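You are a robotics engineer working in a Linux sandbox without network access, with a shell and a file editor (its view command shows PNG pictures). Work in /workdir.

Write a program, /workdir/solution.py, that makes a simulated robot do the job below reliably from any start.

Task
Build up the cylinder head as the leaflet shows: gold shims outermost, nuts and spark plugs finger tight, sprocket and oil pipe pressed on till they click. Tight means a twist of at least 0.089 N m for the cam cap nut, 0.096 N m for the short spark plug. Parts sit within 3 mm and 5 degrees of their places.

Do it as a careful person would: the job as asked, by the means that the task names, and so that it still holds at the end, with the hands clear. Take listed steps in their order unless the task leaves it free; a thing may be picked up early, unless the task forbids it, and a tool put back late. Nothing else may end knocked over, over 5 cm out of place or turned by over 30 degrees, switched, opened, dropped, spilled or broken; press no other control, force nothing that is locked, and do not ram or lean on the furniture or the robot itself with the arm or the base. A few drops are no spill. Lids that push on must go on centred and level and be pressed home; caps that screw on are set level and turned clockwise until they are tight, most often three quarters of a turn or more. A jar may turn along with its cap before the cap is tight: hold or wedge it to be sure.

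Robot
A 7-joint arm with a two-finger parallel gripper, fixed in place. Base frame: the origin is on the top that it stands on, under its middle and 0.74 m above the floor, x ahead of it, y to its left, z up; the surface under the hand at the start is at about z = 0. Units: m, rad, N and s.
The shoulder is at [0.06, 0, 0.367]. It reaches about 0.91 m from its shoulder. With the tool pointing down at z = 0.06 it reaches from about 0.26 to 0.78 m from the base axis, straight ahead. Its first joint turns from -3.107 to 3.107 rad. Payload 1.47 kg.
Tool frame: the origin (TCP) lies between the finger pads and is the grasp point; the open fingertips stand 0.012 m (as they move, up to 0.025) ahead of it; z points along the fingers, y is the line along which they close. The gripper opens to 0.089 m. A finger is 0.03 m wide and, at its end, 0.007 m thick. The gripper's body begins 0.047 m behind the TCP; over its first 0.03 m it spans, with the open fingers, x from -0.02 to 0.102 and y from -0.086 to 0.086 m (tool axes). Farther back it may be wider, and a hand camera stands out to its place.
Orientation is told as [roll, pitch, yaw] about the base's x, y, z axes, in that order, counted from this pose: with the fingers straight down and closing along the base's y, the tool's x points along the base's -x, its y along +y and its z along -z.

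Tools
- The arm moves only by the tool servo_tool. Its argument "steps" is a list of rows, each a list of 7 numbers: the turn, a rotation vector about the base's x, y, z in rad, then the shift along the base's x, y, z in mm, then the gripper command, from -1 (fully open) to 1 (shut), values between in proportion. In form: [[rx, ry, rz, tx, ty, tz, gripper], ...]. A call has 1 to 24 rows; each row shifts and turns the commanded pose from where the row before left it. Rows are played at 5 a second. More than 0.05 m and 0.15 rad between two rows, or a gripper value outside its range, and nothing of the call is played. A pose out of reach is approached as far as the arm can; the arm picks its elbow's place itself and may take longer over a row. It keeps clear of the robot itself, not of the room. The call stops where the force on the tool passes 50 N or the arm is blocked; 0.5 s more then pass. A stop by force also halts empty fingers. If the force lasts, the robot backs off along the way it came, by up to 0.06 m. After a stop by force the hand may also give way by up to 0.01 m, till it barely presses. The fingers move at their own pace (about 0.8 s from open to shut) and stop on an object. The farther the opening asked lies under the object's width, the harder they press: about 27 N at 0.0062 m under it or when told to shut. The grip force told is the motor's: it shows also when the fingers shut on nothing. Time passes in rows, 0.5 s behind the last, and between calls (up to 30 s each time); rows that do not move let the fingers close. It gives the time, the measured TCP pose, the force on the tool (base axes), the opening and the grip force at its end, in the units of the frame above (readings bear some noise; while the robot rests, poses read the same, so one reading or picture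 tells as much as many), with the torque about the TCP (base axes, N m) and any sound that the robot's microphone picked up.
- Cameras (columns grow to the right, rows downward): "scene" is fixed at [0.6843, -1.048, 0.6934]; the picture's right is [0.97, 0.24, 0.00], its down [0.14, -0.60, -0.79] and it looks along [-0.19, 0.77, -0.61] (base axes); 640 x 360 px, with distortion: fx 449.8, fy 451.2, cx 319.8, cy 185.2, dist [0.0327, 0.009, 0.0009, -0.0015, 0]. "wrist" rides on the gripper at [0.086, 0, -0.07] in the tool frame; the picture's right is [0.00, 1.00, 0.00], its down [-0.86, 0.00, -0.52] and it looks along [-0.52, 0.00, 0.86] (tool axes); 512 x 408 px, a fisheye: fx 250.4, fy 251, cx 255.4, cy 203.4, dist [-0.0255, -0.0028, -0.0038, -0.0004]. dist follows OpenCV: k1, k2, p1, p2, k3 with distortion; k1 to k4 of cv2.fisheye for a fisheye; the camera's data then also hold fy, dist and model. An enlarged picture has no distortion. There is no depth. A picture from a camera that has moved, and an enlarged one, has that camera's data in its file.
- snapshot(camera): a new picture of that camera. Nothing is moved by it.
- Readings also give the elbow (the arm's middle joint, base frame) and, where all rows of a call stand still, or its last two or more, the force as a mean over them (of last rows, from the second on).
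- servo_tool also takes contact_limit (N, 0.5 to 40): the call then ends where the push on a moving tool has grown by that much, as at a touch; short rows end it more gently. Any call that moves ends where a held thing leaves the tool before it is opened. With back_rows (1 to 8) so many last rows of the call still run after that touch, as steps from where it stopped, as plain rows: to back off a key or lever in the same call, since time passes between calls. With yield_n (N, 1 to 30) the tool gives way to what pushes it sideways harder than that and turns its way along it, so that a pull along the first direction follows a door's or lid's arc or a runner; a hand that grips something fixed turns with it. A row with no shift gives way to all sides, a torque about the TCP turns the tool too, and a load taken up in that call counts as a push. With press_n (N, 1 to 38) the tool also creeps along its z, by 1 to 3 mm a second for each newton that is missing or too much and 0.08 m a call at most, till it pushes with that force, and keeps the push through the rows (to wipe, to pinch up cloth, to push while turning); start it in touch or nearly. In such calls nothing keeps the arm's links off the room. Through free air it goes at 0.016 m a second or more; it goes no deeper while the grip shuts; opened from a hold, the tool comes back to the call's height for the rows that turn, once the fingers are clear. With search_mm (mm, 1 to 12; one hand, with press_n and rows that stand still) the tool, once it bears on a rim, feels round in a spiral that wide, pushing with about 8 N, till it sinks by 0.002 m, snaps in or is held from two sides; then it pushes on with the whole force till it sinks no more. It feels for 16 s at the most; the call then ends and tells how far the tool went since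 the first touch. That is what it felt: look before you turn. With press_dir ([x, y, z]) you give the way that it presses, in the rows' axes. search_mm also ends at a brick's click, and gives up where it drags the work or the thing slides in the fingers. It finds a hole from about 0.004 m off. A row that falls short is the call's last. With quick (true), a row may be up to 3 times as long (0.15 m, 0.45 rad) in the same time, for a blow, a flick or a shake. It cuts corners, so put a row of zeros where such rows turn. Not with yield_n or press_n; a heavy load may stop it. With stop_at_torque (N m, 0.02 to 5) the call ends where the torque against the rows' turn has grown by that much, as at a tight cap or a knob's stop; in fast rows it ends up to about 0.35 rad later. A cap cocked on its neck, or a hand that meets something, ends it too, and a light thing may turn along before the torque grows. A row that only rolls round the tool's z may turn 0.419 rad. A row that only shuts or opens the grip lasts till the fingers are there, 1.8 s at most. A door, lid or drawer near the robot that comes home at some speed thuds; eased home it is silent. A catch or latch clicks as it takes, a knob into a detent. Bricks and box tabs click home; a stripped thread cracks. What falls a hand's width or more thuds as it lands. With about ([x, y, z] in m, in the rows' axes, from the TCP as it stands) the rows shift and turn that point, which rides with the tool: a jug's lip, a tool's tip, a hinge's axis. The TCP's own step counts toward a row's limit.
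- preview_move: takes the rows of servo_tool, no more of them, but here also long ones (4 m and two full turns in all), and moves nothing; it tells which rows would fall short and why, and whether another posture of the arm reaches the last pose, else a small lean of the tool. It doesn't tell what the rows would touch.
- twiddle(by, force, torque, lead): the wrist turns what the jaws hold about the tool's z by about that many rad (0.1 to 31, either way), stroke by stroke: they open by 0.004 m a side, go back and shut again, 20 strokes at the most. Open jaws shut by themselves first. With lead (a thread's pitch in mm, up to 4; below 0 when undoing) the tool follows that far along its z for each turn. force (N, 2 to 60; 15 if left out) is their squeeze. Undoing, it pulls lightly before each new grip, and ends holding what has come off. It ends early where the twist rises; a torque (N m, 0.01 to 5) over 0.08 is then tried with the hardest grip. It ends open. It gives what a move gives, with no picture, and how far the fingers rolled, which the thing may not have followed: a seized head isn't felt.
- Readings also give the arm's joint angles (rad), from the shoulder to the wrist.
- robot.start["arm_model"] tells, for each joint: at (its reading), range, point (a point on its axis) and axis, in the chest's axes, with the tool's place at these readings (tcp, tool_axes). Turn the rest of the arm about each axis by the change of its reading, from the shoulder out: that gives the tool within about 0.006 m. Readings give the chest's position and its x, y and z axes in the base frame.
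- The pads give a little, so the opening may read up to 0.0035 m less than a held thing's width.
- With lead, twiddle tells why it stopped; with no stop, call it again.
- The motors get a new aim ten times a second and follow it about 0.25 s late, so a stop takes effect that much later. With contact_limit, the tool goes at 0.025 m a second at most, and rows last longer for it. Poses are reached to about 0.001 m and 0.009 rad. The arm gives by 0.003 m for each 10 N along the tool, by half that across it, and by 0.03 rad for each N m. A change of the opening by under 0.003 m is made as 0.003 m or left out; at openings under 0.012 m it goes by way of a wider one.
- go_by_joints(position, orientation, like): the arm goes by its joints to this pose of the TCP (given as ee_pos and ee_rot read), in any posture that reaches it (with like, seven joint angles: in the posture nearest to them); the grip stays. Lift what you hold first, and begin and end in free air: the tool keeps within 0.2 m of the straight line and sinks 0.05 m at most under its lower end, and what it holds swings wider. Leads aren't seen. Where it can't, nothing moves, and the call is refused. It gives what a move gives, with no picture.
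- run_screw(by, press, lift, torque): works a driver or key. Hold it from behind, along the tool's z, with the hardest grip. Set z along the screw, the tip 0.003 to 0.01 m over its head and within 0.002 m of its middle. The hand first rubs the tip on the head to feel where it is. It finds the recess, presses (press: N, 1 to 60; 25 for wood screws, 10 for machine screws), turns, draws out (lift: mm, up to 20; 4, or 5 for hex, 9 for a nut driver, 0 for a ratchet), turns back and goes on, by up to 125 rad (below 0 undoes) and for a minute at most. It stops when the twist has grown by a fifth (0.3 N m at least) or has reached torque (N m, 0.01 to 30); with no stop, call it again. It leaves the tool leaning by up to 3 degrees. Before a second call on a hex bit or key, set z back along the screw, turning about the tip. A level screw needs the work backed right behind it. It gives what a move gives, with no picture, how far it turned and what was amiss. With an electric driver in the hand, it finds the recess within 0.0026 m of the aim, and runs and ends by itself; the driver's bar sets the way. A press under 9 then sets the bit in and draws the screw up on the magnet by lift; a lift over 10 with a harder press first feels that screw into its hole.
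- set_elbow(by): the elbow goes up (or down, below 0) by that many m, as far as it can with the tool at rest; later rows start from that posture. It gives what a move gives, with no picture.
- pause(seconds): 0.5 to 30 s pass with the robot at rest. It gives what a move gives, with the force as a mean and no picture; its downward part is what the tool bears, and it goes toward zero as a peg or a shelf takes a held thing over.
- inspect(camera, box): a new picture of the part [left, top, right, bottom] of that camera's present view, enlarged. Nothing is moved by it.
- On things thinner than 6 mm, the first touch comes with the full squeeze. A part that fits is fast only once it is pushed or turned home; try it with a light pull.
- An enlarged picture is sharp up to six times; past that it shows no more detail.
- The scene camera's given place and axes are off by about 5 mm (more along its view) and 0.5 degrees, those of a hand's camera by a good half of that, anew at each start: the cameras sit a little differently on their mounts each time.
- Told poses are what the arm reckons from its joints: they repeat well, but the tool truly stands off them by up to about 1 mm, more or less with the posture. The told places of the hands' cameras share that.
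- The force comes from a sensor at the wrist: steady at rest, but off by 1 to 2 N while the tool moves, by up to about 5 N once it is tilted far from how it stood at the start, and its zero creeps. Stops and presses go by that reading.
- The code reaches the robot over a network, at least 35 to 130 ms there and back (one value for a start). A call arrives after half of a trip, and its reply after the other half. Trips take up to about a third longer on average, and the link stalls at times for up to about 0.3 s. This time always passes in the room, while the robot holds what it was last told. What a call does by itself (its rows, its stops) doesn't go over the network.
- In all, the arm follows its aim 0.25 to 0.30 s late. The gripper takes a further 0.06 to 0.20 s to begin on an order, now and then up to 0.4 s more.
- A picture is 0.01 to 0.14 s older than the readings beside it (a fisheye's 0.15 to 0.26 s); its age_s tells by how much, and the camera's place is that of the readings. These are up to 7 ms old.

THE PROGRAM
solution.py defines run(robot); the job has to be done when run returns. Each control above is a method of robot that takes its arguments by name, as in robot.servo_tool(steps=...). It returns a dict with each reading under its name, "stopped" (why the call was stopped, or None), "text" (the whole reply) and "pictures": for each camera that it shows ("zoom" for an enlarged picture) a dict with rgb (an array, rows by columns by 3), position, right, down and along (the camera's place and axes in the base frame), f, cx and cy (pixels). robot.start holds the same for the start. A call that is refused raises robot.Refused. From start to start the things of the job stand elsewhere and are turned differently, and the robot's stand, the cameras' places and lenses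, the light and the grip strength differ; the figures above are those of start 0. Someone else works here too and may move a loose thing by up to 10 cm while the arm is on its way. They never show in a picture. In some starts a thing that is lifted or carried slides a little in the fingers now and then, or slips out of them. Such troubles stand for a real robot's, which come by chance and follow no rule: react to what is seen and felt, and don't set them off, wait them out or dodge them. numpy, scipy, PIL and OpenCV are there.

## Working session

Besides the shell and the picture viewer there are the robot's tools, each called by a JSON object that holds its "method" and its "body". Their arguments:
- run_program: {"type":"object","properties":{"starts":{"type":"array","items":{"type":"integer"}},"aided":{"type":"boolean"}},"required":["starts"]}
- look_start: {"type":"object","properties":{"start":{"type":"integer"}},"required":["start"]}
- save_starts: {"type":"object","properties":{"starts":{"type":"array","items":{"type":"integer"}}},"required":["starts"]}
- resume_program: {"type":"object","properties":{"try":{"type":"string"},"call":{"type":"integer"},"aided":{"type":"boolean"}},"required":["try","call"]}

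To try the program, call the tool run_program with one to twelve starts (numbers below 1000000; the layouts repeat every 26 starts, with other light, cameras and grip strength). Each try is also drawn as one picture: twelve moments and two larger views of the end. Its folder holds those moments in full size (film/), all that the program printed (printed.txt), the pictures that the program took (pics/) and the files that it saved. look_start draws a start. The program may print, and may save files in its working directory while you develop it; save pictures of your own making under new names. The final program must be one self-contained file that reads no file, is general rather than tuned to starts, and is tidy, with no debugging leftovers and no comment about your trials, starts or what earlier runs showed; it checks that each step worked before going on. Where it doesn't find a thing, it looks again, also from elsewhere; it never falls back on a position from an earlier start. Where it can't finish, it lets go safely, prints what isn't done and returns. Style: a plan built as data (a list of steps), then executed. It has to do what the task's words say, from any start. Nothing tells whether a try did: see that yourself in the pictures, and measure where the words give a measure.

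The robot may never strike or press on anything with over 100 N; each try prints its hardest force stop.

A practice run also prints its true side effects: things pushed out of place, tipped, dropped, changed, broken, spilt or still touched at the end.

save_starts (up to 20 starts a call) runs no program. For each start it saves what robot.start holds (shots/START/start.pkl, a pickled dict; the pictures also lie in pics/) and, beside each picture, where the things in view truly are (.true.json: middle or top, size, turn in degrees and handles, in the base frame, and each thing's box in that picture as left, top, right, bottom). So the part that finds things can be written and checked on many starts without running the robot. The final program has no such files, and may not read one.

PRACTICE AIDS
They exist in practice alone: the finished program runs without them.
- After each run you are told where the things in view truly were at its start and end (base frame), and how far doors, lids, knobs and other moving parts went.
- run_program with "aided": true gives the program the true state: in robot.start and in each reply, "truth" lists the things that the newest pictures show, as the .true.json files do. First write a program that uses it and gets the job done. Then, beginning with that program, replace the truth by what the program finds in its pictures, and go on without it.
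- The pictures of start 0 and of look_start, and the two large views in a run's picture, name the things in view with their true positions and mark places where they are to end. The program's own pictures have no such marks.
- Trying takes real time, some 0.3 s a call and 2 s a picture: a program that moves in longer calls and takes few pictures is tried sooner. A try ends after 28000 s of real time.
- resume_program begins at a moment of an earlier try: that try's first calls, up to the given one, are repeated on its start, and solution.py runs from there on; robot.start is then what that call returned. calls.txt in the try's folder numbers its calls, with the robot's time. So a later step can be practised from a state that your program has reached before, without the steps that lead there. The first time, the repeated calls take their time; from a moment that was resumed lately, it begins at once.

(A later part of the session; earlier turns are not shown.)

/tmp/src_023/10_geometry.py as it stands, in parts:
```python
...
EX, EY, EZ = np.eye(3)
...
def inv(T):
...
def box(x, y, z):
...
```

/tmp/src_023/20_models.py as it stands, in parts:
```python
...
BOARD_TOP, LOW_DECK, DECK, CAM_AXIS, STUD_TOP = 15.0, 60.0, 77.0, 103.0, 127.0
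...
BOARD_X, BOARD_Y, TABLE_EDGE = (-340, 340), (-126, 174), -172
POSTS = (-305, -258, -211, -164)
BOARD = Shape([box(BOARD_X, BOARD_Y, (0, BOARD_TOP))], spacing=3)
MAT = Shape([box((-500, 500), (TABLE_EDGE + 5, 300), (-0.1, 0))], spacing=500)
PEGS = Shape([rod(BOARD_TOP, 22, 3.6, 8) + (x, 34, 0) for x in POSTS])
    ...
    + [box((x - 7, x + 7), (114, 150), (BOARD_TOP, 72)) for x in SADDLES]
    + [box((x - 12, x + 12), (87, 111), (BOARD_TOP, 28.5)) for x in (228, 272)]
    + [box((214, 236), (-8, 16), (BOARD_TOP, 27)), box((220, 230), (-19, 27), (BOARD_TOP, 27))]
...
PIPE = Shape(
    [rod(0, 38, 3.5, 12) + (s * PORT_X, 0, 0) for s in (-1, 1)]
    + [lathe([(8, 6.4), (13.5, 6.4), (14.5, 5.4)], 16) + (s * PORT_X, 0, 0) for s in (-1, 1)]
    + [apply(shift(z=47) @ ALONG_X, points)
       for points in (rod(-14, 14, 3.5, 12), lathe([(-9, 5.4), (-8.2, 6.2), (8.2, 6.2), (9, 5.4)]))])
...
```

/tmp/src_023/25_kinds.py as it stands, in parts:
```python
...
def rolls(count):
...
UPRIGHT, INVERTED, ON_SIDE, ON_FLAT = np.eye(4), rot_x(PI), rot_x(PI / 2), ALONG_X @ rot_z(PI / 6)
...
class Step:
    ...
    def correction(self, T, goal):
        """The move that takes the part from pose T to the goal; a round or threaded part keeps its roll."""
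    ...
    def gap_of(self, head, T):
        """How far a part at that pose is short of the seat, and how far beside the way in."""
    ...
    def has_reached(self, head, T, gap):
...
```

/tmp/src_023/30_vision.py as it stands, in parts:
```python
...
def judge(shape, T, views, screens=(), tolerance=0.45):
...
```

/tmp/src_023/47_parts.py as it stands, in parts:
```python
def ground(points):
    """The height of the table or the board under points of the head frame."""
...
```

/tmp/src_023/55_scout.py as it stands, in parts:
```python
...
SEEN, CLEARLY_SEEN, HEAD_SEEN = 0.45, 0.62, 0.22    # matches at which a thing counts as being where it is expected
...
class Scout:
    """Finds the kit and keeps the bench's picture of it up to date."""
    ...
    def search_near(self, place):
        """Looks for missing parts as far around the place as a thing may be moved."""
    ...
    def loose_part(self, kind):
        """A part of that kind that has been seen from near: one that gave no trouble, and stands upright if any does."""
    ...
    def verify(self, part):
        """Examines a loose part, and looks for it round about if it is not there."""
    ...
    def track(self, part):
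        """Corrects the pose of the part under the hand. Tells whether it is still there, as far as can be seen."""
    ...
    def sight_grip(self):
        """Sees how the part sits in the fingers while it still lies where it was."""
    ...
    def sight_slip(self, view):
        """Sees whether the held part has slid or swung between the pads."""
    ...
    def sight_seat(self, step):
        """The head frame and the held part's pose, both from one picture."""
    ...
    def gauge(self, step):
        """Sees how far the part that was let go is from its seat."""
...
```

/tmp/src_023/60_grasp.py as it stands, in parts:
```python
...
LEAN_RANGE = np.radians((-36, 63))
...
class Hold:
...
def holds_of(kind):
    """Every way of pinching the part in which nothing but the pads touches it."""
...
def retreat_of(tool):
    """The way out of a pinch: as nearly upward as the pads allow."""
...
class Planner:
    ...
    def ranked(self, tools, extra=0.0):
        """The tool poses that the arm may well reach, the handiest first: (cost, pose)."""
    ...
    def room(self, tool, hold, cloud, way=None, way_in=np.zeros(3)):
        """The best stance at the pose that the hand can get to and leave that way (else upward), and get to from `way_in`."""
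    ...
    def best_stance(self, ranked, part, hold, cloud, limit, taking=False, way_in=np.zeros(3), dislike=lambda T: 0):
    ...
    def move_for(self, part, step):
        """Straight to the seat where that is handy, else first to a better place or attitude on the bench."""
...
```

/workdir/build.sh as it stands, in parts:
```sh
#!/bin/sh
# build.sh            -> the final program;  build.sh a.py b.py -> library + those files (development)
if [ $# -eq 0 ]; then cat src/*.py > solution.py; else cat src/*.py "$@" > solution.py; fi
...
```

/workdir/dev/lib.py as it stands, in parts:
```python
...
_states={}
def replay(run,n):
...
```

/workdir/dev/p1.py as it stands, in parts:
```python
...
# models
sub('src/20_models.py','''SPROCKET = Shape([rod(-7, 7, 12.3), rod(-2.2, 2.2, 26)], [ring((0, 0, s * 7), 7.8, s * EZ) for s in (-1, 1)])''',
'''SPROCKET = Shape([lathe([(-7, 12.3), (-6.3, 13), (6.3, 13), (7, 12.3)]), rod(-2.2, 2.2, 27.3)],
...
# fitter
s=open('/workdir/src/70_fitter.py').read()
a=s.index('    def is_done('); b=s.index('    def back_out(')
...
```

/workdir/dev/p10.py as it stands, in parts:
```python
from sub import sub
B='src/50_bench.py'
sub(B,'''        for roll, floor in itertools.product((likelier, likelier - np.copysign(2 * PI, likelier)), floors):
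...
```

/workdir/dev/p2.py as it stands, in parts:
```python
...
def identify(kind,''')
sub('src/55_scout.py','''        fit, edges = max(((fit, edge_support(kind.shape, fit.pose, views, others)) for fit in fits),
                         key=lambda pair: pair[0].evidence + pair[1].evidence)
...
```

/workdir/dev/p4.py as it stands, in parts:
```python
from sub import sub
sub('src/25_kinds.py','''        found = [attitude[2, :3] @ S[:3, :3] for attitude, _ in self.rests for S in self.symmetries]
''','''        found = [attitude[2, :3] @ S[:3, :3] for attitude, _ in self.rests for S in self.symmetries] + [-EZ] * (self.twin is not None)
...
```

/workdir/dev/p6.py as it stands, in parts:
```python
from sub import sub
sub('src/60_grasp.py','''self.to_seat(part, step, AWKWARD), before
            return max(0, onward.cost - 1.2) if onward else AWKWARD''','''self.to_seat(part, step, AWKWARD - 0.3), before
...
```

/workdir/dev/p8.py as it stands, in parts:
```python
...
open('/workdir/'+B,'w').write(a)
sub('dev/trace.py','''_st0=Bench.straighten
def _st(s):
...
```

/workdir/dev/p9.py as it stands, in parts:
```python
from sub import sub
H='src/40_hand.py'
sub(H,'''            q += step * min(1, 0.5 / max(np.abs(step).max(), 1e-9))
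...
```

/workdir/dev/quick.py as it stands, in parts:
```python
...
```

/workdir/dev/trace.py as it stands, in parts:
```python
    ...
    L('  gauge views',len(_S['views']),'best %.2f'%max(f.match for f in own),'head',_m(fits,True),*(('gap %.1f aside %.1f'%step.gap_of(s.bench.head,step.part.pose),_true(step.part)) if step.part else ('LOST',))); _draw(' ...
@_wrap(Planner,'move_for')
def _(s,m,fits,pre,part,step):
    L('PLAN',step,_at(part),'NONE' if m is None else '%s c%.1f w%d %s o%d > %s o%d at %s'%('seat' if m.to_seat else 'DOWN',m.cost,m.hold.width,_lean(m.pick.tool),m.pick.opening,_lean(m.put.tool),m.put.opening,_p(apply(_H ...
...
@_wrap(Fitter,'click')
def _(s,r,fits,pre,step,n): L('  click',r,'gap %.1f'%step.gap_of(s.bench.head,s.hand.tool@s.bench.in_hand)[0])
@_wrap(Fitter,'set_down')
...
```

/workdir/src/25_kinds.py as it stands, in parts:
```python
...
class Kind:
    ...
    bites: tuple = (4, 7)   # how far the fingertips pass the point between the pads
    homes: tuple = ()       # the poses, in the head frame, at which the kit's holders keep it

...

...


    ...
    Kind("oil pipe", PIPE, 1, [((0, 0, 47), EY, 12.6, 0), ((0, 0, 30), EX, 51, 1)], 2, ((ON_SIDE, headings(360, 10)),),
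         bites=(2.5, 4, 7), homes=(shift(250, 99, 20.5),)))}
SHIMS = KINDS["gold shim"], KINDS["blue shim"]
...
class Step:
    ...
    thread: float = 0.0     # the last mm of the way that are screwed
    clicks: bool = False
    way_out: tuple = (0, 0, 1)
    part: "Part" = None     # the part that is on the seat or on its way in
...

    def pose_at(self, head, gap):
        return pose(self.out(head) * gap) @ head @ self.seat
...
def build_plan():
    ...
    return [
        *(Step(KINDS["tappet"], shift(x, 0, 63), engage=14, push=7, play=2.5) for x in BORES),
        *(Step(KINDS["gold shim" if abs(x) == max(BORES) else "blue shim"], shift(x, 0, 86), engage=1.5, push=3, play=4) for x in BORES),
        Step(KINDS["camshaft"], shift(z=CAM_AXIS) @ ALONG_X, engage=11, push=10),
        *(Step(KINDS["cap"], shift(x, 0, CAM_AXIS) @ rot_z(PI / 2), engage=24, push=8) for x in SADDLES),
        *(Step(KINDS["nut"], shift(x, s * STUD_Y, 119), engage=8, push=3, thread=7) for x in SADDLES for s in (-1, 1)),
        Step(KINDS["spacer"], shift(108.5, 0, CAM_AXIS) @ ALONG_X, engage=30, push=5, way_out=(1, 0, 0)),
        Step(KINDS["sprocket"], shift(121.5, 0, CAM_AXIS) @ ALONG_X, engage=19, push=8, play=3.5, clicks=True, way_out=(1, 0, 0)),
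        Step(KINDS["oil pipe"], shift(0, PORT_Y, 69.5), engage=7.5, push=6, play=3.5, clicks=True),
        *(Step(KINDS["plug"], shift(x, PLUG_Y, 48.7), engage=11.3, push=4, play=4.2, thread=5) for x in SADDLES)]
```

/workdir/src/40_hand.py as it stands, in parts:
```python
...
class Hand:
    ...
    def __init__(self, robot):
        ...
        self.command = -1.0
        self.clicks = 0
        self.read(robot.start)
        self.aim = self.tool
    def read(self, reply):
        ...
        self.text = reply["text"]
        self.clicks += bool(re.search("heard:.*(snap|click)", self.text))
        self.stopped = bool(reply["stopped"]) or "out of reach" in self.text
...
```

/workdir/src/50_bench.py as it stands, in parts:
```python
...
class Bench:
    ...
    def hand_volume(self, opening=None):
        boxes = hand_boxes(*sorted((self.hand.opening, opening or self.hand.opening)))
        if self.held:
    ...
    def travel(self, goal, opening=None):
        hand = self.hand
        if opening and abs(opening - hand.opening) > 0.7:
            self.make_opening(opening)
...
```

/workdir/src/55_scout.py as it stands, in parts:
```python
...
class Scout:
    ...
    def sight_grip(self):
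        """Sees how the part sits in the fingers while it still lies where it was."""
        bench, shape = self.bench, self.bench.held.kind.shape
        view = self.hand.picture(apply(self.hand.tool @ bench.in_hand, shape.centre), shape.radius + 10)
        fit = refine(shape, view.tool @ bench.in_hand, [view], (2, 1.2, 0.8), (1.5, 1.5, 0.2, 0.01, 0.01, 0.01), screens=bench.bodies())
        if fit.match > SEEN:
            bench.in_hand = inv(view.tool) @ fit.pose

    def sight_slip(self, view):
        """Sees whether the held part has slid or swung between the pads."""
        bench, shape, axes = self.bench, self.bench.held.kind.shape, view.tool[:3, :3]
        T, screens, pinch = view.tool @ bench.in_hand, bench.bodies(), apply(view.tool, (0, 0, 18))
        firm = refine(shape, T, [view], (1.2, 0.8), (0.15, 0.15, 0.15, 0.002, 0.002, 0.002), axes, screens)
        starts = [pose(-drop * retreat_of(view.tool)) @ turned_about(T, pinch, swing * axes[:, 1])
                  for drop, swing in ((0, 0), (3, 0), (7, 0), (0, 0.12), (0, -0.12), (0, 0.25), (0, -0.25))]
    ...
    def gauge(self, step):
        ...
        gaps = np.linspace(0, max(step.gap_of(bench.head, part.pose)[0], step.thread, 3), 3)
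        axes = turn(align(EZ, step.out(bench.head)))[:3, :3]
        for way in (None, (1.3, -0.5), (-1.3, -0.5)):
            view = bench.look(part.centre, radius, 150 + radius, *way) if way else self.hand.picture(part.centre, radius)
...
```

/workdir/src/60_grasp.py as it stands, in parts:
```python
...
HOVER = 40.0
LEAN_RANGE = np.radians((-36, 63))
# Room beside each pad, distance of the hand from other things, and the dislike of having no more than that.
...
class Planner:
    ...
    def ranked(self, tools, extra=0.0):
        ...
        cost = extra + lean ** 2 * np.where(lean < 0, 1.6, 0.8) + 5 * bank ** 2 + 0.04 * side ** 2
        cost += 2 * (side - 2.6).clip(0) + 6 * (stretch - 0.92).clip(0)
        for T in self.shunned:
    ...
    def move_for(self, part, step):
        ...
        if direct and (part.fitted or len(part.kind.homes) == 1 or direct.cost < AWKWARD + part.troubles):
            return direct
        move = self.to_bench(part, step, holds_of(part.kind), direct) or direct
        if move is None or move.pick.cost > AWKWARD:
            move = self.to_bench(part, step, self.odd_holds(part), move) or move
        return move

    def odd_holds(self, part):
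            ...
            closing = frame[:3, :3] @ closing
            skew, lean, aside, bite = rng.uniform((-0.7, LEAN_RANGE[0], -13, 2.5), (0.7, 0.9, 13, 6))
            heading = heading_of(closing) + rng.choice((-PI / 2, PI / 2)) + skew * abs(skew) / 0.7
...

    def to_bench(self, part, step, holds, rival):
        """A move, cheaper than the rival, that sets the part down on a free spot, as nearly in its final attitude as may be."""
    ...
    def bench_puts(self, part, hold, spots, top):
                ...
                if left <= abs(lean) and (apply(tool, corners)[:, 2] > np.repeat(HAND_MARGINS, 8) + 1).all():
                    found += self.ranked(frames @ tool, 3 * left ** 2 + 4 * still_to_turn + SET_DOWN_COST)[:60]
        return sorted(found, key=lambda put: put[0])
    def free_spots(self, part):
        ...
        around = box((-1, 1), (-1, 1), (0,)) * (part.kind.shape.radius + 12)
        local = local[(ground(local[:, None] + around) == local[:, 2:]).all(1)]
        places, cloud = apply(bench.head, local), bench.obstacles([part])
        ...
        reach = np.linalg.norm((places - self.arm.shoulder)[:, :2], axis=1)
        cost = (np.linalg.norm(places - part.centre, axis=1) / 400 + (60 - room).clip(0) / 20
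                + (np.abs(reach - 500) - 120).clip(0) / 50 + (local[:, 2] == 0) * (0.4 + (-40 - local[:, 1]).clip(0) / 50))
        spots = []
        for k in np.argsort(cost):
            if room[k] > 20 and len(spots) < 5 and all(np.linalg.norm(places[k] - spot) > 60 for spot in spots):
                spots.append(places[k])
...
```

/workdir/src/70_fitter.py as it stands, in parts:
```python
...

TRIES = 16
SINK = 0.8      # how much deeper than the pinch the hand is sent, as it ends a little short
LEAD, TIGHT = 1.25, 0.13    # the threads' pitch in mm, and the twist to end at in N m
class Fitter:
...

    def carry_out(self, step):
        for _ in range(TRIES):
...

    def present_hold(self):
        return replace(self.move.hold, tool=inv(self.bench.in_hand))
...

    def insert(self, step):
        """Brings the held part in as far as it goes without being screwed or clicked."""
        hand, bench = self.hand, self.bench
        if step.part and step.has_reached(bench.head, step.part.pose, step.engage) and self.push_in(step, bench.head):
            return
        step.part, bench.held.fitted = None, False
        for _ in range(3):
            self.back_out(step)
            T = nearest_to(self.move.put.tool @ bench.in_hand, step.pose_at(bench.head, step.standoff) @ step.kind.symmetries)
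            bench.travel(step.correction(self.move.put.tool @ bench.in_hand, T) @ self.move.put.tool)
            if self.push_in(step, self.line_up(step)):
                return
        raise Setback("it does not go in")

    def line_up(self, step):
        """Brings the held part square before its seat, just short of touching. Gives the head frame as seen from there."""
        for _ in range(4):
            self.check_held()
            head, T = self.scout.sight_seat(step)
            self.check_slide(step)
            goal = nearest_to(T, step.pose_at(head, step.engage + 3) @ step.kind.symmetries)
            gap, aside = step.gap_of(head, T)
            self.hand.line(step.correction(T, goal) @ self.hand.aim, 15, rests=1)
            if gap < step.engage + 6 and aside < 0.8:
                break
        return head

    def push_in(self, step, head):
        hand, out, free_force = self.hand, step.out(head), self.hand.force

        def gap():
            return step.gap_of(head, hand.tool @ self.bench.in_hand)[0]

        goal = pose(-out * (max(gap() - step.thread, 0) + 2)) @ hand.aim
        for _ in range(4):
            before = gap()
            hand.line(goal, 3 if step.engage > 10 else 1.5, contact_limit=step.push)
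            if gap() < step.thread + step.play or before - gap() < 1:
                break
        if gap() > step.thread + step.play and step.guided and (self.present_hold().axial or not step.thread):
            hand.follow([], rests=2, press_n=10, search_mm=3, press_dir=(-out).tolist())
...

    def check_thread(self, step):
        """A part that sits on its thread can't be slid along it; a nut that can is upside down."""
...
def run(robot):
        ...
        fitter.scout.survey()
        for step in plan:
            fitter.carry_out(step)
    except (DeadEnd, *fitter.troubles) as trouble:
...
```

```bash
cd /workdir; rm -rf /tmp/src_025; cp -r src /tmp/src_025; cat dev/sub.py; cat > dev/p11.py <<'E'
from sub import sub
# ---- kit
sub('src/20_models.py','box((x - 12, x + 12), (87, 111), (BOARD_TOP, 28.5))','box((x - 12, x + 12), (85.5, 109.5), (BOARD_TOP, 28.5))')
sub('src/20_models.py','POSTS = (-305, -258, -211, -164)\n','POSTS = (-305, -258, -211, -164)\nOVERHANG = Shape([box((100, 185), (-72, 72), (0, 50))], spacing=50)     # where the sprocket keeps the hand from the board\n')
sub('src/25_kinds.py','''    homes: tuple = ()       # the poses''','''    sway: float = 0.0       # how far it may roll on a round pinch as the pads close
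    homes: tuple = ()       # the poses''')
sub('src/25_kinds.py','''         bites=(2.5, 4, 7), homes=(shift(250, 99, 20.5),)))}''','''         sway=0.06, homes=(shift(250, 97.5, 20.6),)))}''')
sub('src/25_kinds.py','''    clicks: bool = False
    way_out''','''    clicks: tuple = ()      # the forces with which it is pressed, one after another, till it clicks
    pressed_free: bool = False  # pressed with shut fingertips, as it would slide in the grip
    feels: bool = False     # held firmly enough to feel round for its hole
    overhangs: bool = False  # loose parts are moved out from under it first
    way_out''')
sub('src/25_kinds.py','''    def pose_at(self, head, gap):''','''    def axes(self, head):
        """Two directions across the way in, and the way out."""
        return head[:3, :3] @ turn(align(EZ, self.way_out))[:3, :3]

    def pose_at(self, head, gap):''')
sub('src/25_kinds.py','engage=14, push=7, play=2.5)','engage=14, push=7, play=2.5, feels=True)')
sub('src/25_kinds.py','engage=11, push=10)','engage=11, push=10, overhangs=True)')
sub('src/25_kinds.py','engage=30, push=5, way_out','engage=30, push=5, feels=True, way_out')
sub('src/25_kinds.py','''engage=19, push=8, play=3.5, clicks=True, way_out=(1, 0, 0)),''','''engage=19, push=8, play=3.5, clicks=(12, 20, 26), feels=True,
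             way_out=(1, 0, 0)),''')
sub('src/25_kinds.py','engage=7.5, push=6, play=3.5, clicks=True)','engage=7.5, push=4, play=3.5, clicks=(24, 35), pressed_free=True)')
# ---- hand
sub('src/40_hand.py','''        self.clicks = 0
''','''        self.heard_click = False
''')
sub('src/40_hand.py','self.clicks += bool(','self.heard_click |= bool(')
# ---- scout
sub('src/55_scout.py','''        """Sees how the part sits in the fingers while it still lies where it was."""
        bench, shape = self.bench, self.bench.held.kind.shape
        view = self.hand.picture(apply(self.hand.tool @ bench.in_hand, shape.centre), shape.radius + 10)
        fit = refine(shape, view.tool @ bench.in_hand, [view], (2, 1.2, 0.8), (1.5, 1.5, 0.2, 0.01, 0.01, 0.01), screens=bench.bodies())
        if fit.match > SEEN:
            bench.in_hand = inv(view.tool) @ fit.pose
''','''        """Sees how the part sits in the fingers while it still lies where it was. Tells whether it was seen there."""
        bench, kind = self.bench, self.bench.held.kind
        view = self.hand.picture(apply(self.hand.tool @ bench.in_hand, kind.shape.centre), kind.shape.radius + 10)
        T, slack = view.tool @ bench.in_hand, (1.5, 1.5, 0.2, 0.01 + kind.sway, 0.01, 0.01)
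        fit = refine(kind.shape, T, [view], (2, 1.2, 0.8), slack, levelled(T)[:3, :3], bench.bodies())
        if fit.match > SEEN:
            bench.in_hand = inv(view.tool) @ fit.pose
        return fit.match > SEEN
''')
sub('src/55_scout.py','''        bench, shape, axes = self.bench, self.bench.held.kind.shape, view.tool[:3, :3]
''','''        bench, shape, sway, axes = self.bench, self.bench.held.kind.shape, self.bench.held.kind.sway, view.tool[:3, :3]
''')
sub('src/55_scout.py','''(0.15, 0.15, 0.15, 0.002, 0.002, 0.002), axes, screens)
        starts = [pose(-drop * retreat_of(view.tool)) @ turned_about(T, pinch''','''(0.15, 0.15 + 10 * sway, 0.15, 0.002 + sway / 2, 0.002, 0.002), axes, screens)
        starts = [pose(-drop * retreat_of(view.tool)) @ turned_about(firm.pose, pinch''')
sub('src/55_scout.py','''        axes = turn(align(EZ, step.out(bench.head)))[:3, :3]
''','''        axes = step.axes(bench.head)
''')
# ---- planner
sub('src/60_grasp.py','LEAN_RANGE = np.radians((-36, 63))','LEAN_RANGE, LEAST_HANDY_LEAN = np.radians((-52, 63)), np.radians(-36)')
sub('src/60_grasp.py','''        cost += 2 * (side - 2.6).clip(0) + 6 * (stretch - 0.92).clip(0)''','''        cost += 2 * (side - 2.6).clip(0) + 6 * (stretch - 0.92).clip(0) + (lean < LEAST_HANDY_LEAN)''')
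sub('src/60_grasp.py','rng.uniform((-0.7, LEAN_RANGE[0], -13','rng.uniform((-0.7, LEAST_HANDY_LEAN, -13')
sub('src/60_grasp.py','''            return direct
        move = self.to_bench(part, step, holds_of(part.kind), direct) or direct
''','''            return direct
        return self.move_aside(part, step, direct)

    def move_aside(self, part, step, rival=None):
        move = self.to_bench(part, step, holds_of(part.kind), rival) or rival
''')
sub('src/60_grasp.py','''    def to_bench(self, part, step, holds, rival):''','''    def to_press(self, part):
        """The stance in which the shut fingertips bear on the top of a fitted part."""
        hold = Hold(shift(z=part.kind.shape.corners[:, 2].max() + finger_reach(0)) @ INVERTED, 0)
        return self.best_stance(self.ranked(part.pose @ rolls(4) @ hold.tool), part, hold, self.bench.obstacles([part]), np.inf)

    def to_bench(self, part, step, holds, rival):''')
sub('src/60_grasp.py','SET_DOWN_COST)[:60]','SET_DOWN_COST)')
sub('src/60_grasp.py','''        local = local[(ground(local[:, None] + around) == local[:, 2:]).all(1)]''','''        local = local[(ground(local[:, None] + around) == local[:, 2:]).all(1) & (OVERHANG.distance(local) > 15)]''')
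sub('src/60_grasp.py','''        cost = (np.linalg.norm(places - part.centre, axis=1) / 400 + (60 - room).clip(0) / 20
''','''        cost = (np.linalg.norm(places - part.centre, axis=1) / 400 / max(part.troubles, 1) + (60 - room).clip(0) / 20 + (130 - room).clip(0) / 200
''')
sub('src/60_grasp.py','''len(spots) < 5 and all(np.linalg.norm(places[k] - spot) > 60 for spot in spots)''','''len(spots) < 6 and all(np.linalg.norm(places[k] - spot) > 50 + 25 * len(spots) for spot in spots)''')
# ---- fitter
s=open('/workdir/src/70_fitter.py').read()
a,b=s.index('    def carry_out(self, step):'),s.index('    def present_hold(self):')
s=s[:a]+'''    def persist(self, step, work, is_done):
        """Works till it is done and the hand is empty, and sets things right after each setback. Tells whether it got there."""
        for _ in range(TRIES):
            try:
                self.recover(step)
                if not is_done(step):
                    work(step)
            except self.troubles as trouble:
                print(f"{step}: {trouble}")
                self.planner.shunned += [self.move.pick.tool, self.move.put.tool] if self.move else []
            if is_done(step) and not self.bench.held:
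                return True
        return False

    def carry_out(self, step, later_steps):
        for later in later_steps if step.overhangs else ():
            self.persist(later, self.move_aside, lambda later: not self.overhung(later.kind))
        self.hand.heard_click = False
        if not self.persist(step, self.work_on, self.is_done):
            raise DeadEnd("too many tries came to nothing")

    def overhung(self, kind):
        return [part for part in self.bench.parts
                if part.kind is kind and OVERHANG.distance(apply(inv(self.bench.head), part.centre[None]))[0] < 0]

    def move_aside(self, step):
        part = self.overhung(step.kind)[0]
        if part.looks or self.scout.verify(part):
            self.pick_up(part, self.planner.move_aside(part, step))
            self.set_down(self.move.put, self.move.put.tool @ self.move.in_hand)

    def work_on(self, step):
        """Takes a part once, and brings it as near to the end of the step as that grip allows."""
        part = step.part or self.scout.loose_part(step.kind)
        move = self.planner.move_for(part, step)
        self.pick_up(part, move)
        if not move.to_seat:
            step.part, part.fitted = None, False
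            self.set_down(move.put, move.put.tool @ move.in_hand)
            return
        self.insert(step)
        to_screw = step.thread and self.present_hold().axial
        if to_screw:
            self.check_thread(step)
        step.part, part.fitted = part, True
        if step.clicks and not step.pressed_free:
            step.fast = self.click(step)
        if to_screw:
            step.fast = self.screw(step)
        self.let_go(move.put)
        self.scout.gauge(step)
        if step.pressed_free and step.has_reached(self.bench.head, part.pose, step.play):
            self.press(step)

    def pick_up(self, part, move):
        hand, bench, self.move = self.hand, self.bench, move
        part.troubles += 1
        if move is None:
            part.looks = 0
            raise Setback(f"there is no way to take the {part.kind.name}")
        way, out = move.pick.way, unit(move.pick.way)
        bench.travel(pose(way) @ move.pick.tool, move.pick.opening)
        if not self.scout.track(part) and part.looks < 2 and not part.fitted:
            self.scout.verify(part)
            raise Setback("it is not as it was")
        tool = part.pose @ inv(move.in_hand)
        if distance(tool, move.pick.tool) > 2.5 and not self.planner.room(tool, move.hold, bench.obstacles([part]), way):
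            raise Setback("it has shifted")
        hand.line(pose(way) @ tool)
        hand.advance(pose(-SINK * out) @ tool, 10, 5)
        reached = (hand.tool[:3, 3] - tool[:3, 3]) @ out < 2
        if not (reached and self.grip(part, tool)):
            bench.held = None
            hand.set_opening(move.pick.opening)
            hand.line(pose(way) @ tool)
            part.looks = 0
            if not reached:
                self.scout.search_near(part.centre)
            raise Setback("the fingers did not get it" if reached else "the fingers met something")
        if not part.fitted:
            hand.follow([pose(share * way + lift * EZ) @ hand.aim for share, lift in ((0.2, 2), (1, 2), (1, 10))])
            self.check_held()

    def grip(self, part, tool):
        """Shuts the fingers. They have the part if they stop at its width, or wider on a part that is seen to lie skewed in them."""
        hand, bench, hold = self.hand, self.bench, self.move.hold
        hand.set_opening(0)
        if not -3.5 < hand.opening - hold.width < hold.skew + 2.5:
            return False
        offset = apply(inv(hand.tool), tool[:3, 3])
        bench.held, bench.in_hand = part, shift(offset[0], 0, offset[2]) @ self.move.in_hand
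        return self.scout.sight_grip() or hand.opening < hold.width + 2.5

'''+s[b:]
a,b=s.index('    def insert(self, step):'),s.index('    def check_thread(self, step):')
s=s[:a]+'''    def insert(self, step):
        """Brings the held part in as far as it goes without being screwed or clicked."""
        hand, bench = self.hand, self.bench
        if step.part and step.has_reached(bench.head, step.part.pose, step.engage) and self.push_in(step, bench.head):
            return
        step.part, bench.held.fitted = None, False
        for nudge in NUDGES:
            self.back_out(step)
            T = nearest_to(self.move.put.tool @ bench.in_hand, step.pose_at(bench.head, step.standoff) @ step.kind.symmetries)
            bench.travel(step.correction(self.move.put.tool @ bench.in_hand, T) @ self.move.put.tool)
            if self.push_in(step, self.line_up(step, step.axes(bench.head) @ nudge * step.guided)):
                return
        raise Setback("it does not go in")

    def line_up(self, step, nudge):
        """Brings the held part square before its seat, just short of touching. Gives the head frame as seen from there."""
        for _ in range(4):
            self.check_held()
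            head, T = self.scout.sight_seat(step)
            self.check_slide(step)
            goal = nearest_to(T, pose(nudge) @ step.pose_at(head, step.engage + 3) @ step.kind.symmetries)
            gap, aside = step.gap_of(pose(nudge) @ head, T)
            self.hand.line(step.correction(T, goal) @ self.hand.aim, 15, rests=1)
            if gap < step.engage + 6 and aside < 0.8:
                break
        return head

    def push_in(self, step, head):
        hand, bench, out, free_force = self.hand, self.bench, step.out(head), self.hand.force

        def gap():
            return step.gap_of(head, hand.tool @ bench.in_hand)[0]

        goal = pose(-out * (max(gap() - step.thread, 0) + 2)) @ hand.aim
        for _ in range(4):
            before = gap()
            hand.line(goal, 3 if step.engage > 10 else 1.5, contact_limit=step.push)
            if gap() < step.thread + step.play or before - gap() < 1:
                break
        if gap() > step.thread + step.play and step.feels:
            hand.follow([], rests=2, press_n=10, search_mm=3, press_dir=(-out).tolist())
            hand.aim = hand.tool
        hand.ease(free_force)
        self.check_held()
        short, aside = step.gap_of(head, hand.tool @ bench.in_hand)
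        if short > step.engage + 2 and step.guided:     # it touched early, so it hangs lower in the fingers than it seemed
            bench.in_hand = pose(-min(short - step.engage, 5) * out @ hand.tool[:3, :3]) @ bench.in_hand
        return short < step.thread + step.play and aside < 4.5

    def back_out(self, step):
        gap, aside = step.gap_of(self.bench.head, self.hand.tool @ self.bench.in_hand)
        if -20 < gap < step.standoff and aside < 12:
            self.hand.line(pose(step.out(self.bench.head) * (step.standoff - gap)) @ self.hand.aim, 10)

    def click(self, step):
        """Pushes on, harder each time, till the part is heard to click."""
        hand, out, free_force = self.hand, step.out(self.bench.head), self.hand.force
        stiffness = 1.4 + 1.6 * (out @ hand.tool[:3, 2]) ** 2
        for force in step.clicks:
            if not hand.heard_click:
                hand.line(pose(-out * (force / stiffness + 3)) @ hand.aim, 1.5, contact_limit=force)
                hand.ease(free_force)
        return hand.heard_click

    def press(self, step):
        hand, stance = self.hand, self.planner.to_press(step.part)
        if stance is None:
            raise Setback("there is no way to press it")
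        self.bench.travel(pose(stance.way) @ stance.tool, 0)
        hand.line(shift(z=6) @ stance.tool)
        hand.advance(shift(z=-3) @ stance.tool, 2, 3)
        step.fast = self.click(step)
        hand.line(pose(stance.way) @ stance.tool, rests=1)
        self.scout.gauge(step)

'''+s[b:]
s=s.replace('''TRIES = 16
''','''TRIES = 20
NUDGES = (0, 0, 0), (0, 1.3, 0), (0, -1.3, 0), (1.3, 0, 0), (-1.3, 0, 0)    # how far beside the way in one try after another aims
''')
s=s.replace('''        for step in plan:
            fitter.carry_out(step)''','''        for k, step in enumerate(plan):
            fitter.carry_out(step, plan[k + 1:])''')
open('/workdir/src/70_fitter.py','w').write(s)
sub('src/50_bench.py','if opening and abs(opening - hand.opening) > 0.7:','if opening is not None and abs(opening - hand.opening) > 0.7:')
sub('src/50_bench.py','hand_boxes(*sorted((self.hand.opening, opening or self.hand.opening)))','hand_boxes(*sorted((self.hand.opening, self.hand.opening if opening is None else opening)))')
sub('dev/trace.py','def _(s,r,fits,pre,step,n): L(\'  click\',r,\'gap %.1f\'%step.gap_of(s.bench.head,s.hand.tool@s.bench.in_hand)[0])',"def _(s,r,fits,pre,step): L('  click',r,'tool',_p(apply(_H(),s.hand.tool[:3,3])))")
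sub('dev/trace.py',"@_wrap(Planner,'move_for')\ndef _(s,m,fits,pre,part,step):","@_wrap(Planner,'move_aside')\ndef _(s,m,fits,pre,part,step,rival=None):\n    if rival is None and m: L('ASIDE',step,_at(part),'c%.1f w%d'%(m.cost,m.hold.width),_lean(m.pick.tool),'to',_p(apply(_H(),m.put.tool[:3,3])))\n@_wrap(Planner,'move_for')\ndef _(s,m,fits,pre,part,step):")
E
cd dev && python3 p11.py && cd .. && ./build.sh && cat dev/t77.py | head -30; cat par.sh
```

```text
def sub(f,a,b,n=1):
    f='/workdir/'+f; s=open(f).read(); assert a in s,(f,a); open(f,'w').write(s.replace(a,b) if n==0 else s.replace(a,b,n))
2113 solution.py
exec(open('/workdir/dev/lib.py').read())
ims=[]
for run in ('023_start25','023_start32','023_start27','023_start14'):
    replay(run,1); S=_states[run]; fs={int(f.split('/')[-1][:3]):f.split('_')[-1][:-4] for f in glob.glob(f'/workdir/runs/{run}/ov/*.jpg')}
    first=[d['n'] for d in S if d['held'] is not None and d['parts'][d['held']][0]=='oil pipe'][0]
    row=[]
    for n in range(first-1,first+3):
        v,b=replay(run,n); T=v.tool@b.in_hand if b.held else [p for p in b.parts if p.kind.name=='oil pipe'][0].pose
        scr=b.bodies([p for p in b.parts if p.kind.name=='oil pipe'])
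        f0=judge(PIPE,T,[v],scr); f=refine(PIPE,T,[v],(3,2,1.2,.8,.8),(2,2,.5,.08,.02,.03),T[:3,:3],scr)
        D=inv(T)@f.pose; Hh=inv(b.head)@f.pose
        print(run,n,fs.get(n),'%.2f>%.2f'%(f0.match,f.match),'foot',D[:3,3],'top',apply(D,(0,0,47))-(0,0,47),'rot',np.degrees(rotvec_between(np.eye(4),D)),'| head foot',Hh[:3,3],'z',Hh[:3,2])
        row.append(over(v,[(PIPE,f.pose)],crop=(apply(T,PIPE.centre),48,400),screens=scr))
    ims.append(np.hstack(row))
cv2.imwrite('/workdir/v/a.png',np.vstack(ims))cat: par.sh: No such file or directory
```

```bash
cd /workdir/dev; cat par.sh; cat > t78.py <<'E'
exec(open('/workdir/dev/lib.py').read())
for run in ('023_start25','023_start32','023_start27','023_start14'):
    replay(run,1); S=_states[run]
    first=[d['n'] for d in S if d['held'] is not None and d['parts'][d['held']][0]=='oil pipe'][0]
    v,b=replay(run,first); sc=Scout(b); b.hand.picture=lambda *a:v; b.hand.tool=v.tool; h0=b.in_hand
    def rep(tag): print(run,tag,'foot',b.in_hand[:3,3],'top',apply(b.in_hand,(0,0,47)),'rot',np.degrees(rotvec_between(h0,b.in_hand)))
    rep('start'); r=sc.sight_grip(); rep('grip %s'%r)
    for n in (first+1,first+2):
        v,b2=replay(run,n); sc.sight_slip(v); rep('slip %.2f'%judge(PIPE,v.tool@b.in_hand,[v],b.bodies()).match)
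E
python3 t78.py
```

```text
#!/bin/sh
export OMP_NUM_THREADS=1 OPENBLAS_NUM_THREADS=1
python3 $1 0 1 3 4 5 6 7 13 18 > /tmp/a.txt 2>&1 & python3 $1 8 9 10 11 12 15 24 20 34 > /tmp/b.txt 2>&1; wait; cat /tmp/a.txt /tmp/b.txt
023_start25 start foot [-0.57 -0.   69.04] top [-0.57 -0.   22.04] rot [0. 0. 0.]
023_start25 grip False foot [-0.57 -0.   69.04] top [-0.57 -0.   22.04] rot [0. 0. 0.]
023_start25 slip 0.33 foot [-0.58 -0.54 69.03] top [-0.58  0.51 22.04] rot [ 1.28  0.   -0.  ]
023_start25 slip 0.07 foot [-0.58 -0.55 69.03] top [-0.59  0.17 22.04] rot [ 0.87  0.   -0.  ]
023_start32 start foot [-1.05  0.   68.76] top [-1.05 -0.   21.76] rot [0. 0. 0.]
023_start32 grip True foot [-1.47 -1.87 68.72] top [-1.43  0.31 21.77] rot [ 2.65 -0.05 -0.08]
023_start32 slip 0.61 foot [-1.49 -2.   68.7 ] top [-1.45  0.27 21.76] rot [ 2.77 -0.04 -0.08]
023_start32 slip 0.60 foot [-1.49 -2.   68.69] top [-1.46  0.29 21.74] rot [ 2.8  -0.04 -0.08]
023_start27 start foot [-6.12 -0.   63.14] top [-6.12 -0.   16.14] rot [0. 0. 0.]
023_start27 grip True foot [-6.04  0.62 63.13] top [-6.15  0.51 16.13] rot [-0.13  0.14 -0.09]
023_start27 slip 0.62 foot [-6.03  0.64 63.13] top [-6.15  0.51 16.13] rot [-0.16  0.15 -0.09]
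023_start27 slip 0.61 foot [-6.01  0.75 63.15] top [-6.13  0.48 16.15] rot [-0.33  0.15 -0.09]
023_start14 start foot [ 6.03 -0.   63.29] top [ 6.03 -0.   16.29] rot [0. 0. 0.]
023_start14 grip True foot [ 6.77  0.08 63.29] top [ 6.65  0.52 16.29] rot [ 0.53  0.15 -0.13]
023_start14 slip 0.70 foot [ 6.78  0.01 63.28] top [ 6.65  0.55 16.29] rot [ 0.65  0.16 -0.13]
023_start14 slip 0.69 foot [ 6.81  0.   63.29] top [ 6.68  0.55 16.29] rot [ 0.67  0.16 -0.13]
```

```bash
cd /workdir/dev; cat > t79.py <<'E'
exec(open('/workdir/dev/lib.py').read())
ims=[]
for run in ('023_start25','023_start32'):
    replay(run,1); S=_states[run]
    first=[d['n'] for d in S if d['held'] is not None and d['parts'][d['held']][0]=='oil pipe'][0]
    row=[]
    for n in (first,first+1,first+2):
        v,b=replay(run,n); T=v.tool@b.in_hand; scr=b.bodies()
        fs=[refine(PIPE,turned_about(T,apply(T,(0,0,47)),a*T[:3,0]),[v],(2,1.2,.8),(1.5,1.5,.2,.07,.01,.01),levelled(T)[:3,:3],scr) for a in (0,-.05,.05,-.1,.1)]
        print(run,n,[('%.2f'%f.match,'%.1f'%np.degrees(rotvec_between(b.in_hand,inv(v.tool)@f.pose))[0]) for f in fs])
        f=max(fs,key=lambda f:f.evidence)
        row.append(over(v,[(PIPE,f.pose)],crop=(apply(T,PIPE.centre),48,400),screens=scr))
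    ims.append(np.hstack(row))
cv2.imwrite('/workdir/v/a.png',np.vstack(ims))
E
python3 t79.py
```

```text
023_start25 205 [('0.24', '1.0'), ('0.27', '-4.0'), ('0.21', '2.2'), ('0.25', '-7.2'), ('0.18', '6.0')]
023_start25 206 [('0.34', '2.0'), ('0.34', '-3.5'), ('0.30', '4.0'), ('0.35', '-3.5'), ('0.27', '4.9')]
023_start25 207 [('0.09', '0.3'), ('0.10', '-2.9'), ('0.10', '2.6'), ('0.12', '-6.0'), ('0.13', '5.7')]
023_start32 199 [('0.69', '2.6'), ('0.39', '-2.0'), ('0.70', '2.7'), ('0.38', '-5.6'), ('0.57', '4.2')]
023_start32 200 [('0.61', '1.9'), ('0.36', '-0.9'), ('0.61', '2.0'), ('0.30', '-5.0'), ('0.34', '6.7')]
023_start32 201 [('0.60', '1.1'), ('0.48', '-0.2'), ('0.58', '1.8'), ('0.42', '-6.4'), ('0.40', '6.2')]
```

View /workdir/v/a.png

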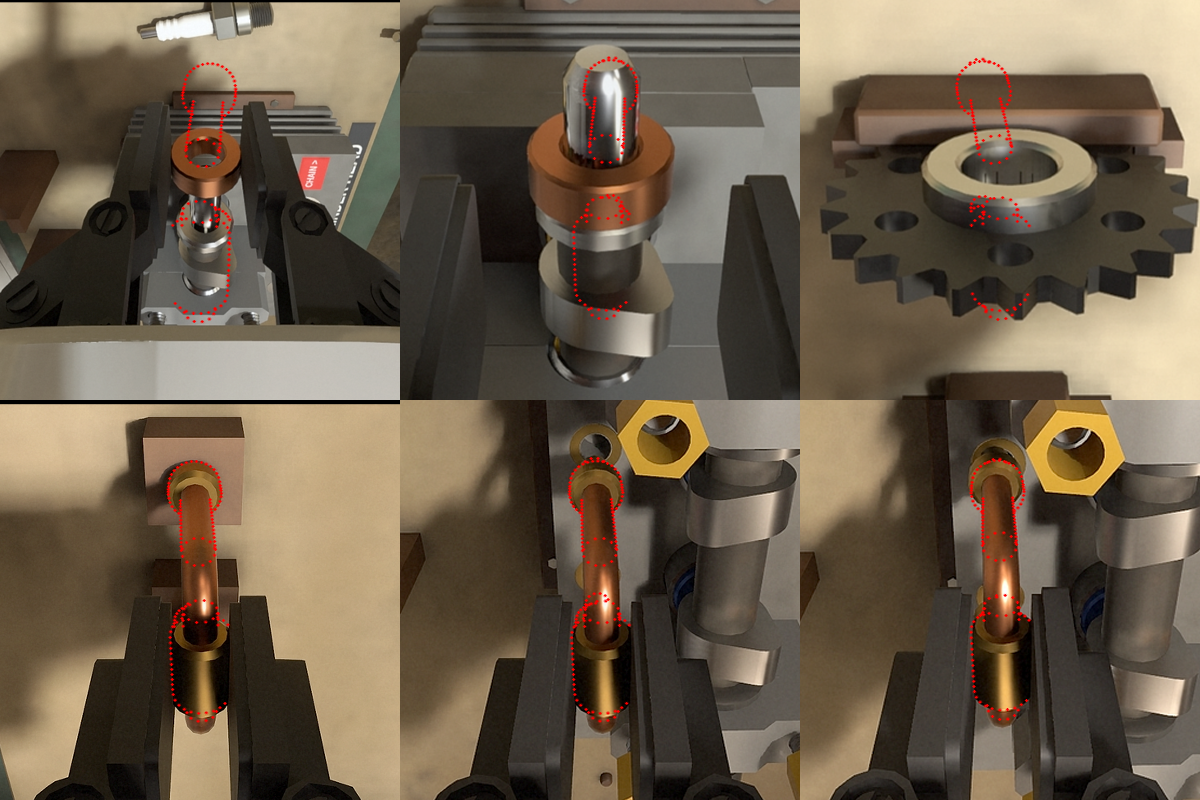

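```bash
cd /workdir
./build.sh dev/devlog.py dev/quick.py dev/trace.py
```

```text
2268 solution.py
```

{"method": "run_program", "body": {"starts": [14,7,25,13], "aided": true}}

```text
start 14: the program ran to its end; ended at 1013 s after 605 calls; force stops 0; side effects: none; picture: runs/025_start14/film.png
truly, at the start (base frame, m): bucket tappet middle [0.311, 0.124, 0.013], turned 90.0 degrees; gold valve shim middle [0.535, 0.025, 0.025], turned 90.0 degrees; bucket tappet middle [0.574, -0.028, 0.012], turned -156.0 degrees; blue valve shim middle [0.535, 0.072, 0.025], turned 90.0 degrees; bucket tappet middle [0.65, 0.285, 0.012], turned 171.0 degrees; blue valve shim middle [0.535, 0.166, 0.025], turned 90.0 degrees; bucket tappet middle [0.347, 0.345, 0.027], turned 10.0 degrees; gold valve shim middle [0.535, 0.119, 0.025], turned 90.0 degrees; twin camshaft middle [0.377, 0.349, 0.075], turned -1.0 degrees; cam bearing cap middle [0.477, 0.173, 0.025], turned -31.0 degrees; cam bearing cap middle [0.393, 0.16, 0.025], turned 135.0 degrees; thrust spacer middle [0.505, 0.555, 0.035], turned -180.0 degrees; cam cap nut middle [0.498, 0.064, 0.022], turned 143.0 degrees; cam cap nut middle [0.47, -0.001, 0.022], turned 96.0 degrees; cam cap nut middle [0.653, 0.181, 0.007], turned -88.0 degrees; cam cap nut middle [0.346, 0.438, 0.022], turned -108.0 degrees
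truly, at the end (base frame, m): gold valve shim middle [0.508, 0.251, 0.088], turned -180.0 degrees; bucket tappet middle [0.508, 0.352, 0.075], turned 24.0 degrees; bucket tappet middle [0.508, 0.252, 0.075], turned 97.0 degrees; bucket tappet middle [0.508, 0.308, 0.075], turned -95.0 degrees; twin camshaft middle [0.508, 0.348, 0.103], turned 0.0 degrees; cam bearing cap middle [0.508, 0.279, 0.113], turned -90.0 degrees; cam bearing cap middle [0.507, 0.38, 0.113], turned -90.0 degrees; thrust spacer middle [0.508, 0.438, 0.102], turned -180.0 degrees; cam cap nut middle [0.531, 0.38, 0.132], turned 69.0 degrees; cam cap nut middle [0.531, 0.28, 0.132], turned -5.0 degrees; cam cap nut middle [0.485, 0.38, 0.132], turned -111.0 degrees; cam cap nut middle [0.485, 0.28, 0.132], turned 54.0 degrees; cam sprocket middle [0.508, 0.451, 0.103], turned 0.0 degrees; copper oil pipe middle [0.473, 0.33, 0.095], turned 90.0 degrees; short spark plug middle [0.572, 0.38, 0.09], turned 99.0 degrees; short spark plug middle [0.572, 0.28, 0.09], turned 54.0 degrees
The cylinder head is built up.

start 7: the program ran to its end; ended at 1009 s after 656 calls; force stops 0; side effects: none; picture: runs/025_start7/film.png
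truly, at the start (base frame, m): bucket tappet middle [0.486, 0.278, 0.027], turned -92.0 degrees; gold valve shim middle [0.675, 0.385, 0.025], turned 180.0 degrees; bucket tappet middle [0.405, 0.271, 0.027], turned -92.0 degrees; blue valve shim middle [0.628, 0.385, 0.025], turned 180.0 degrees; bucket tappet middle [0.643, 0.457, 0.027], turned 143.0 degrees; blue valve shim middle [0.534, 0.385, 0.025], turned 180.0 degrees; bucket tappet middle [0.321, 0.274, 0.027], turned -140.0 degrees; gold valve shim middle [0.581, 0.385, 0.025], turned 180.0 degrees; twin camshaft middle [0.352, 0.227, 0.075], turned -3.0 degrees; cam bearing cap middle [0.663, 0.208, 0.025], turned 86.0 degrees; cam bearing cap middle [0.603, 0.244, 0.025], turned 91.0 degrees; thrust spacer middle [0.145, 0.355, 0.035], turned -90.0 degrees; cam cap nut middle [0.722, 0.265, 0.007], turned 103.0 degrees; cam cap nut middle [0.731, 0.3, 0.007], turned -35.0 degrees; cam cap nut middle [0.52, 0.461, 0.022], turned -20.0 degrees; cam cap nut middle [0.237, 0.175, 0.007], turned -56.0 degrees
truly, at the end (base frame, m): bucket tappet middle [0.392, 0.358, 0.075], turned -179.0 degrees; bucket tappet middle [0.448, 0.358, 0.075], turned -178.0 degrees; bucket tappet middle [0.292, 0.358, 0.075], turned -49.0 degrees; twin camshaft middle [0.352, 0.358, 0.103], turned 90.0 degrees; cam bearing cap middle [0.42, 0.358, 0.113], turned 0.0 degrees; cam bearing cap middle [0.32, 0.357, 0.113], turned 0.0 degrees; thrust spacer middle [0.262, 0.358, 0.102], turned 89.0 degrees; cam cap nut middle [0.32, 0.335, 0.132], turned 129.0 degrees; cam cap nut middle [0.32, 0.381, 0.132], turned -96.0 degrees; cam cap nut middle [0.42, 0.381, 0.132], turned -172.0 degrees; cam cap nut middle [0.42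, 0.335, 0.132], turned -171.0 degrees; cam sprocket middle [0.249, 0.358, 0.103], turned -67.0 degrees; copper oil pipe middle [0.37, 0.323, 0.095], turned -180.0 degrees; short spark plug middle [0.42, 0.422, 0.09], turned -95.0 degrees; short spark plug middle [0.32, 0.422, 0.09], turned -124.0 degrees; finned head casting middle [0.37, 0.377, 0.071], turned 180.0 degrees
The cylinder head is built up.

start 25: the program ran to its end; ended at 1031 s after 696 calls; force stops 0; side effects: none; picture: runs/025_start25/film.png
truly, at the start (base frame, m): bucket tappet middle [0.554, 0.293, 0.012], turned 10.0 degrees; gold valve shim middle [0.435, 0.025, 0.025], turned 90.0 degrees; bucket tappet middle [0.518, 0.112, 0.027], turned -24.0 degrees; blue valve shim middle [0.435, 0.072, 0.025], turned 90.0 degrees; bucket tappet middle [0.286, 0.166, 0.027], turned -18.0 degrees; blue valve shim middle [0.435, 0.166, 0.025], turned 90.0 degrees; bucket tappet middle [0.311, 0.285, 0.027], turned 60.0 degrees; gold valve shim middle [0.435, 0.119, 0.025], turned 90.0 degrees; twin camshaft middle [0.277, 0.349, 0.075], turned -180.0 degrees; cam bearing cap middle [0.245, 0.228, 0.025], turned 178.0 degrees; cam bearing cap middle [0.559, 0.213, 0.01], turned 151.0 degrees; thrust spacer middle [0.405, 0.555, 0.035], turned 180.0 degrees; cam cap nut middle [0.32, 0.023, 0.022], turned 136.0 degrees; cam cap nut middle [0.395, -0.026, 0.007], turned -8.0 degrees; cam cap nut middle [0.314, 0.397, 0.022], turned -103.0 degrees; cam cap nut middle [0.219, 0.402, 0.007], turned -8.0 degrees
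truly, at the end (base frame, m): gold valve shim middle [0.408, 0.253, 0.088], turned 180.0 degrees; bucket tappet middle [0.408, 0.352, 0.075], turned 47.0 degrees; bucket tappet middle [0.408, 0.252, 0.075], turned 30.0 degrees; bucket tappet middle [0.408, 0.308, 0.075], turned 167.0 degrees; twin camshaft middle [0.408, 0.348, 0.103], turned 0.0 degrees; cam bearing cap middle [0.409, 0.38, 0.113], turned 90.0 degrees; cam bearing cap middle [0.408, 0.28, 0.113], turned 90.0 degrees; thrust spacer middle [0.408, 0.438, 0.102], turned -180.0 degrees; cam cap nut middle [0.431, 0.28, 0.132], turned 54.0 degrees; cam cap nut middle [0.431, 0.38, 0.132], turned -171.0 degrees; cam cap nut middle [0.385, 0.28, 0.132], turned 9.0 degrees; cam cap nut middle [0.385, 0.38, 0.132], turned -6.0 degrees; cam sprocket middle [0.408, 0.451, 0.103], turned 0.0 degrees; copper oil pipe middle [0.373, 0.33, 0.095], turned 90.0 degrees; short spark plug middle [0.472, 0.28, 0.09], turned 177.0 degrees; short spark plug middle [0.472, 0.38, 0.09], turned 98.0 degrees
The cylinder head is built up.

start 13: the program ran to its end; ended at 1008 s after 663 calls; force stops 0; side effects: ch plug1 is still touched; picture: runs/025_start13/film.png
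truly, at the start (base frame, m): bucket tappet middle [0.558, -0.609, 0.013], turned -94.0 degrees; gold valve shim middle [0.435, -0.625, 0.025], turned 90.0 degrees; bucket tappet middle [0.553, -0.355, 0.012], turned 44.0 degrees; blue valve shim middle [0.435, -0.578, 0.025], turned 90.0 degrees; bucket tappet middle [0.562, -0.25, 0.013], turned -90.0 degrees; blue valve shim middle [0.435, -0.484, 0.025], turned 90.0 degrees; bucket tappet middle [0.324, -0.416, 0.027], turned -36.0 degrees; gold valve shim middle [0.435, -0.531, 0.025], turned 90.0 degrees; twin camshaft middle [0.277, -0.301, 0.075], turned -59.0 degrees; cam bearing cap middle [0.552, -0.541, 0.009], turned 102.0 degrees; cam bearing cap middle [0.252, -0.512, 0.025], turned 172.0 degrees; thrust spacer middle [0.405, -0.095, 0.035], turned -180.0 degrees; cam cap nut middle [0.375, -0.625, 0.022], turned 90.0 degrees; cam cap nut middle [0.388, -0.676, 0.007], turned 54.0 degrees; cam cap nut middle [0.398, -0.511, 0.022], turned 99.0 degrees; cam cap nut middle [0.532, -0.479, 0.022], turned 103.0 degrees
truly, at the end (base frame, m): bucket tappet middle [0.408, -0.398, 0.075], turned -15.0 degrees; bucket tappet middle [0.408, -0.298, 0.075], turned 172.0 degrees; twin camshaft middle [0.408, -0.302, 0.103], turned 0.0 degrees; cam bearing cap middle [0.408, -0.27, 0.113], turned -90.0 degrees; cam bearing cap middle [0.408, -0.37, 0.113], turned 90.0 degrees; thrust spacer middle [0.408, -0.212, 0.102], turned 180.0 degrees; cam cap nut middle [0.431, -0.27, 0.132], turned -6.0 degrees; cam cap nut middle [0.385, -0.27, 0.132], turned -21.0 degrees; cam cap nut middle [0.385, -0.37, 0.132], turned -21.0 degrees; cam cap nut middle [0.431, -0.37, 0.132], turned -22.0 degrees; cam sprocket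 middle [0.408, -0.199, 0.103], turned -177.0 degrees; copper oil pipe middle [0.373, -0.32, 0.095], turned 90.0 degrees; short spark plug middle [0.382, 0.087, 0.01], turned 105.0 degrees; short spark plug middle [0.232, -0.419, 0.315], turned 56.0 degrees; cylinder head leaflet middle [0.047, -0.391, 0.133], turned 69.0 degrees; finned head casting middle [0.427, -0.32, 0.071], turned 90.0 degrees
Stopped: too many tries came to nothing.
Not done: plug at (-50, -64); plug at (50, -64)
```

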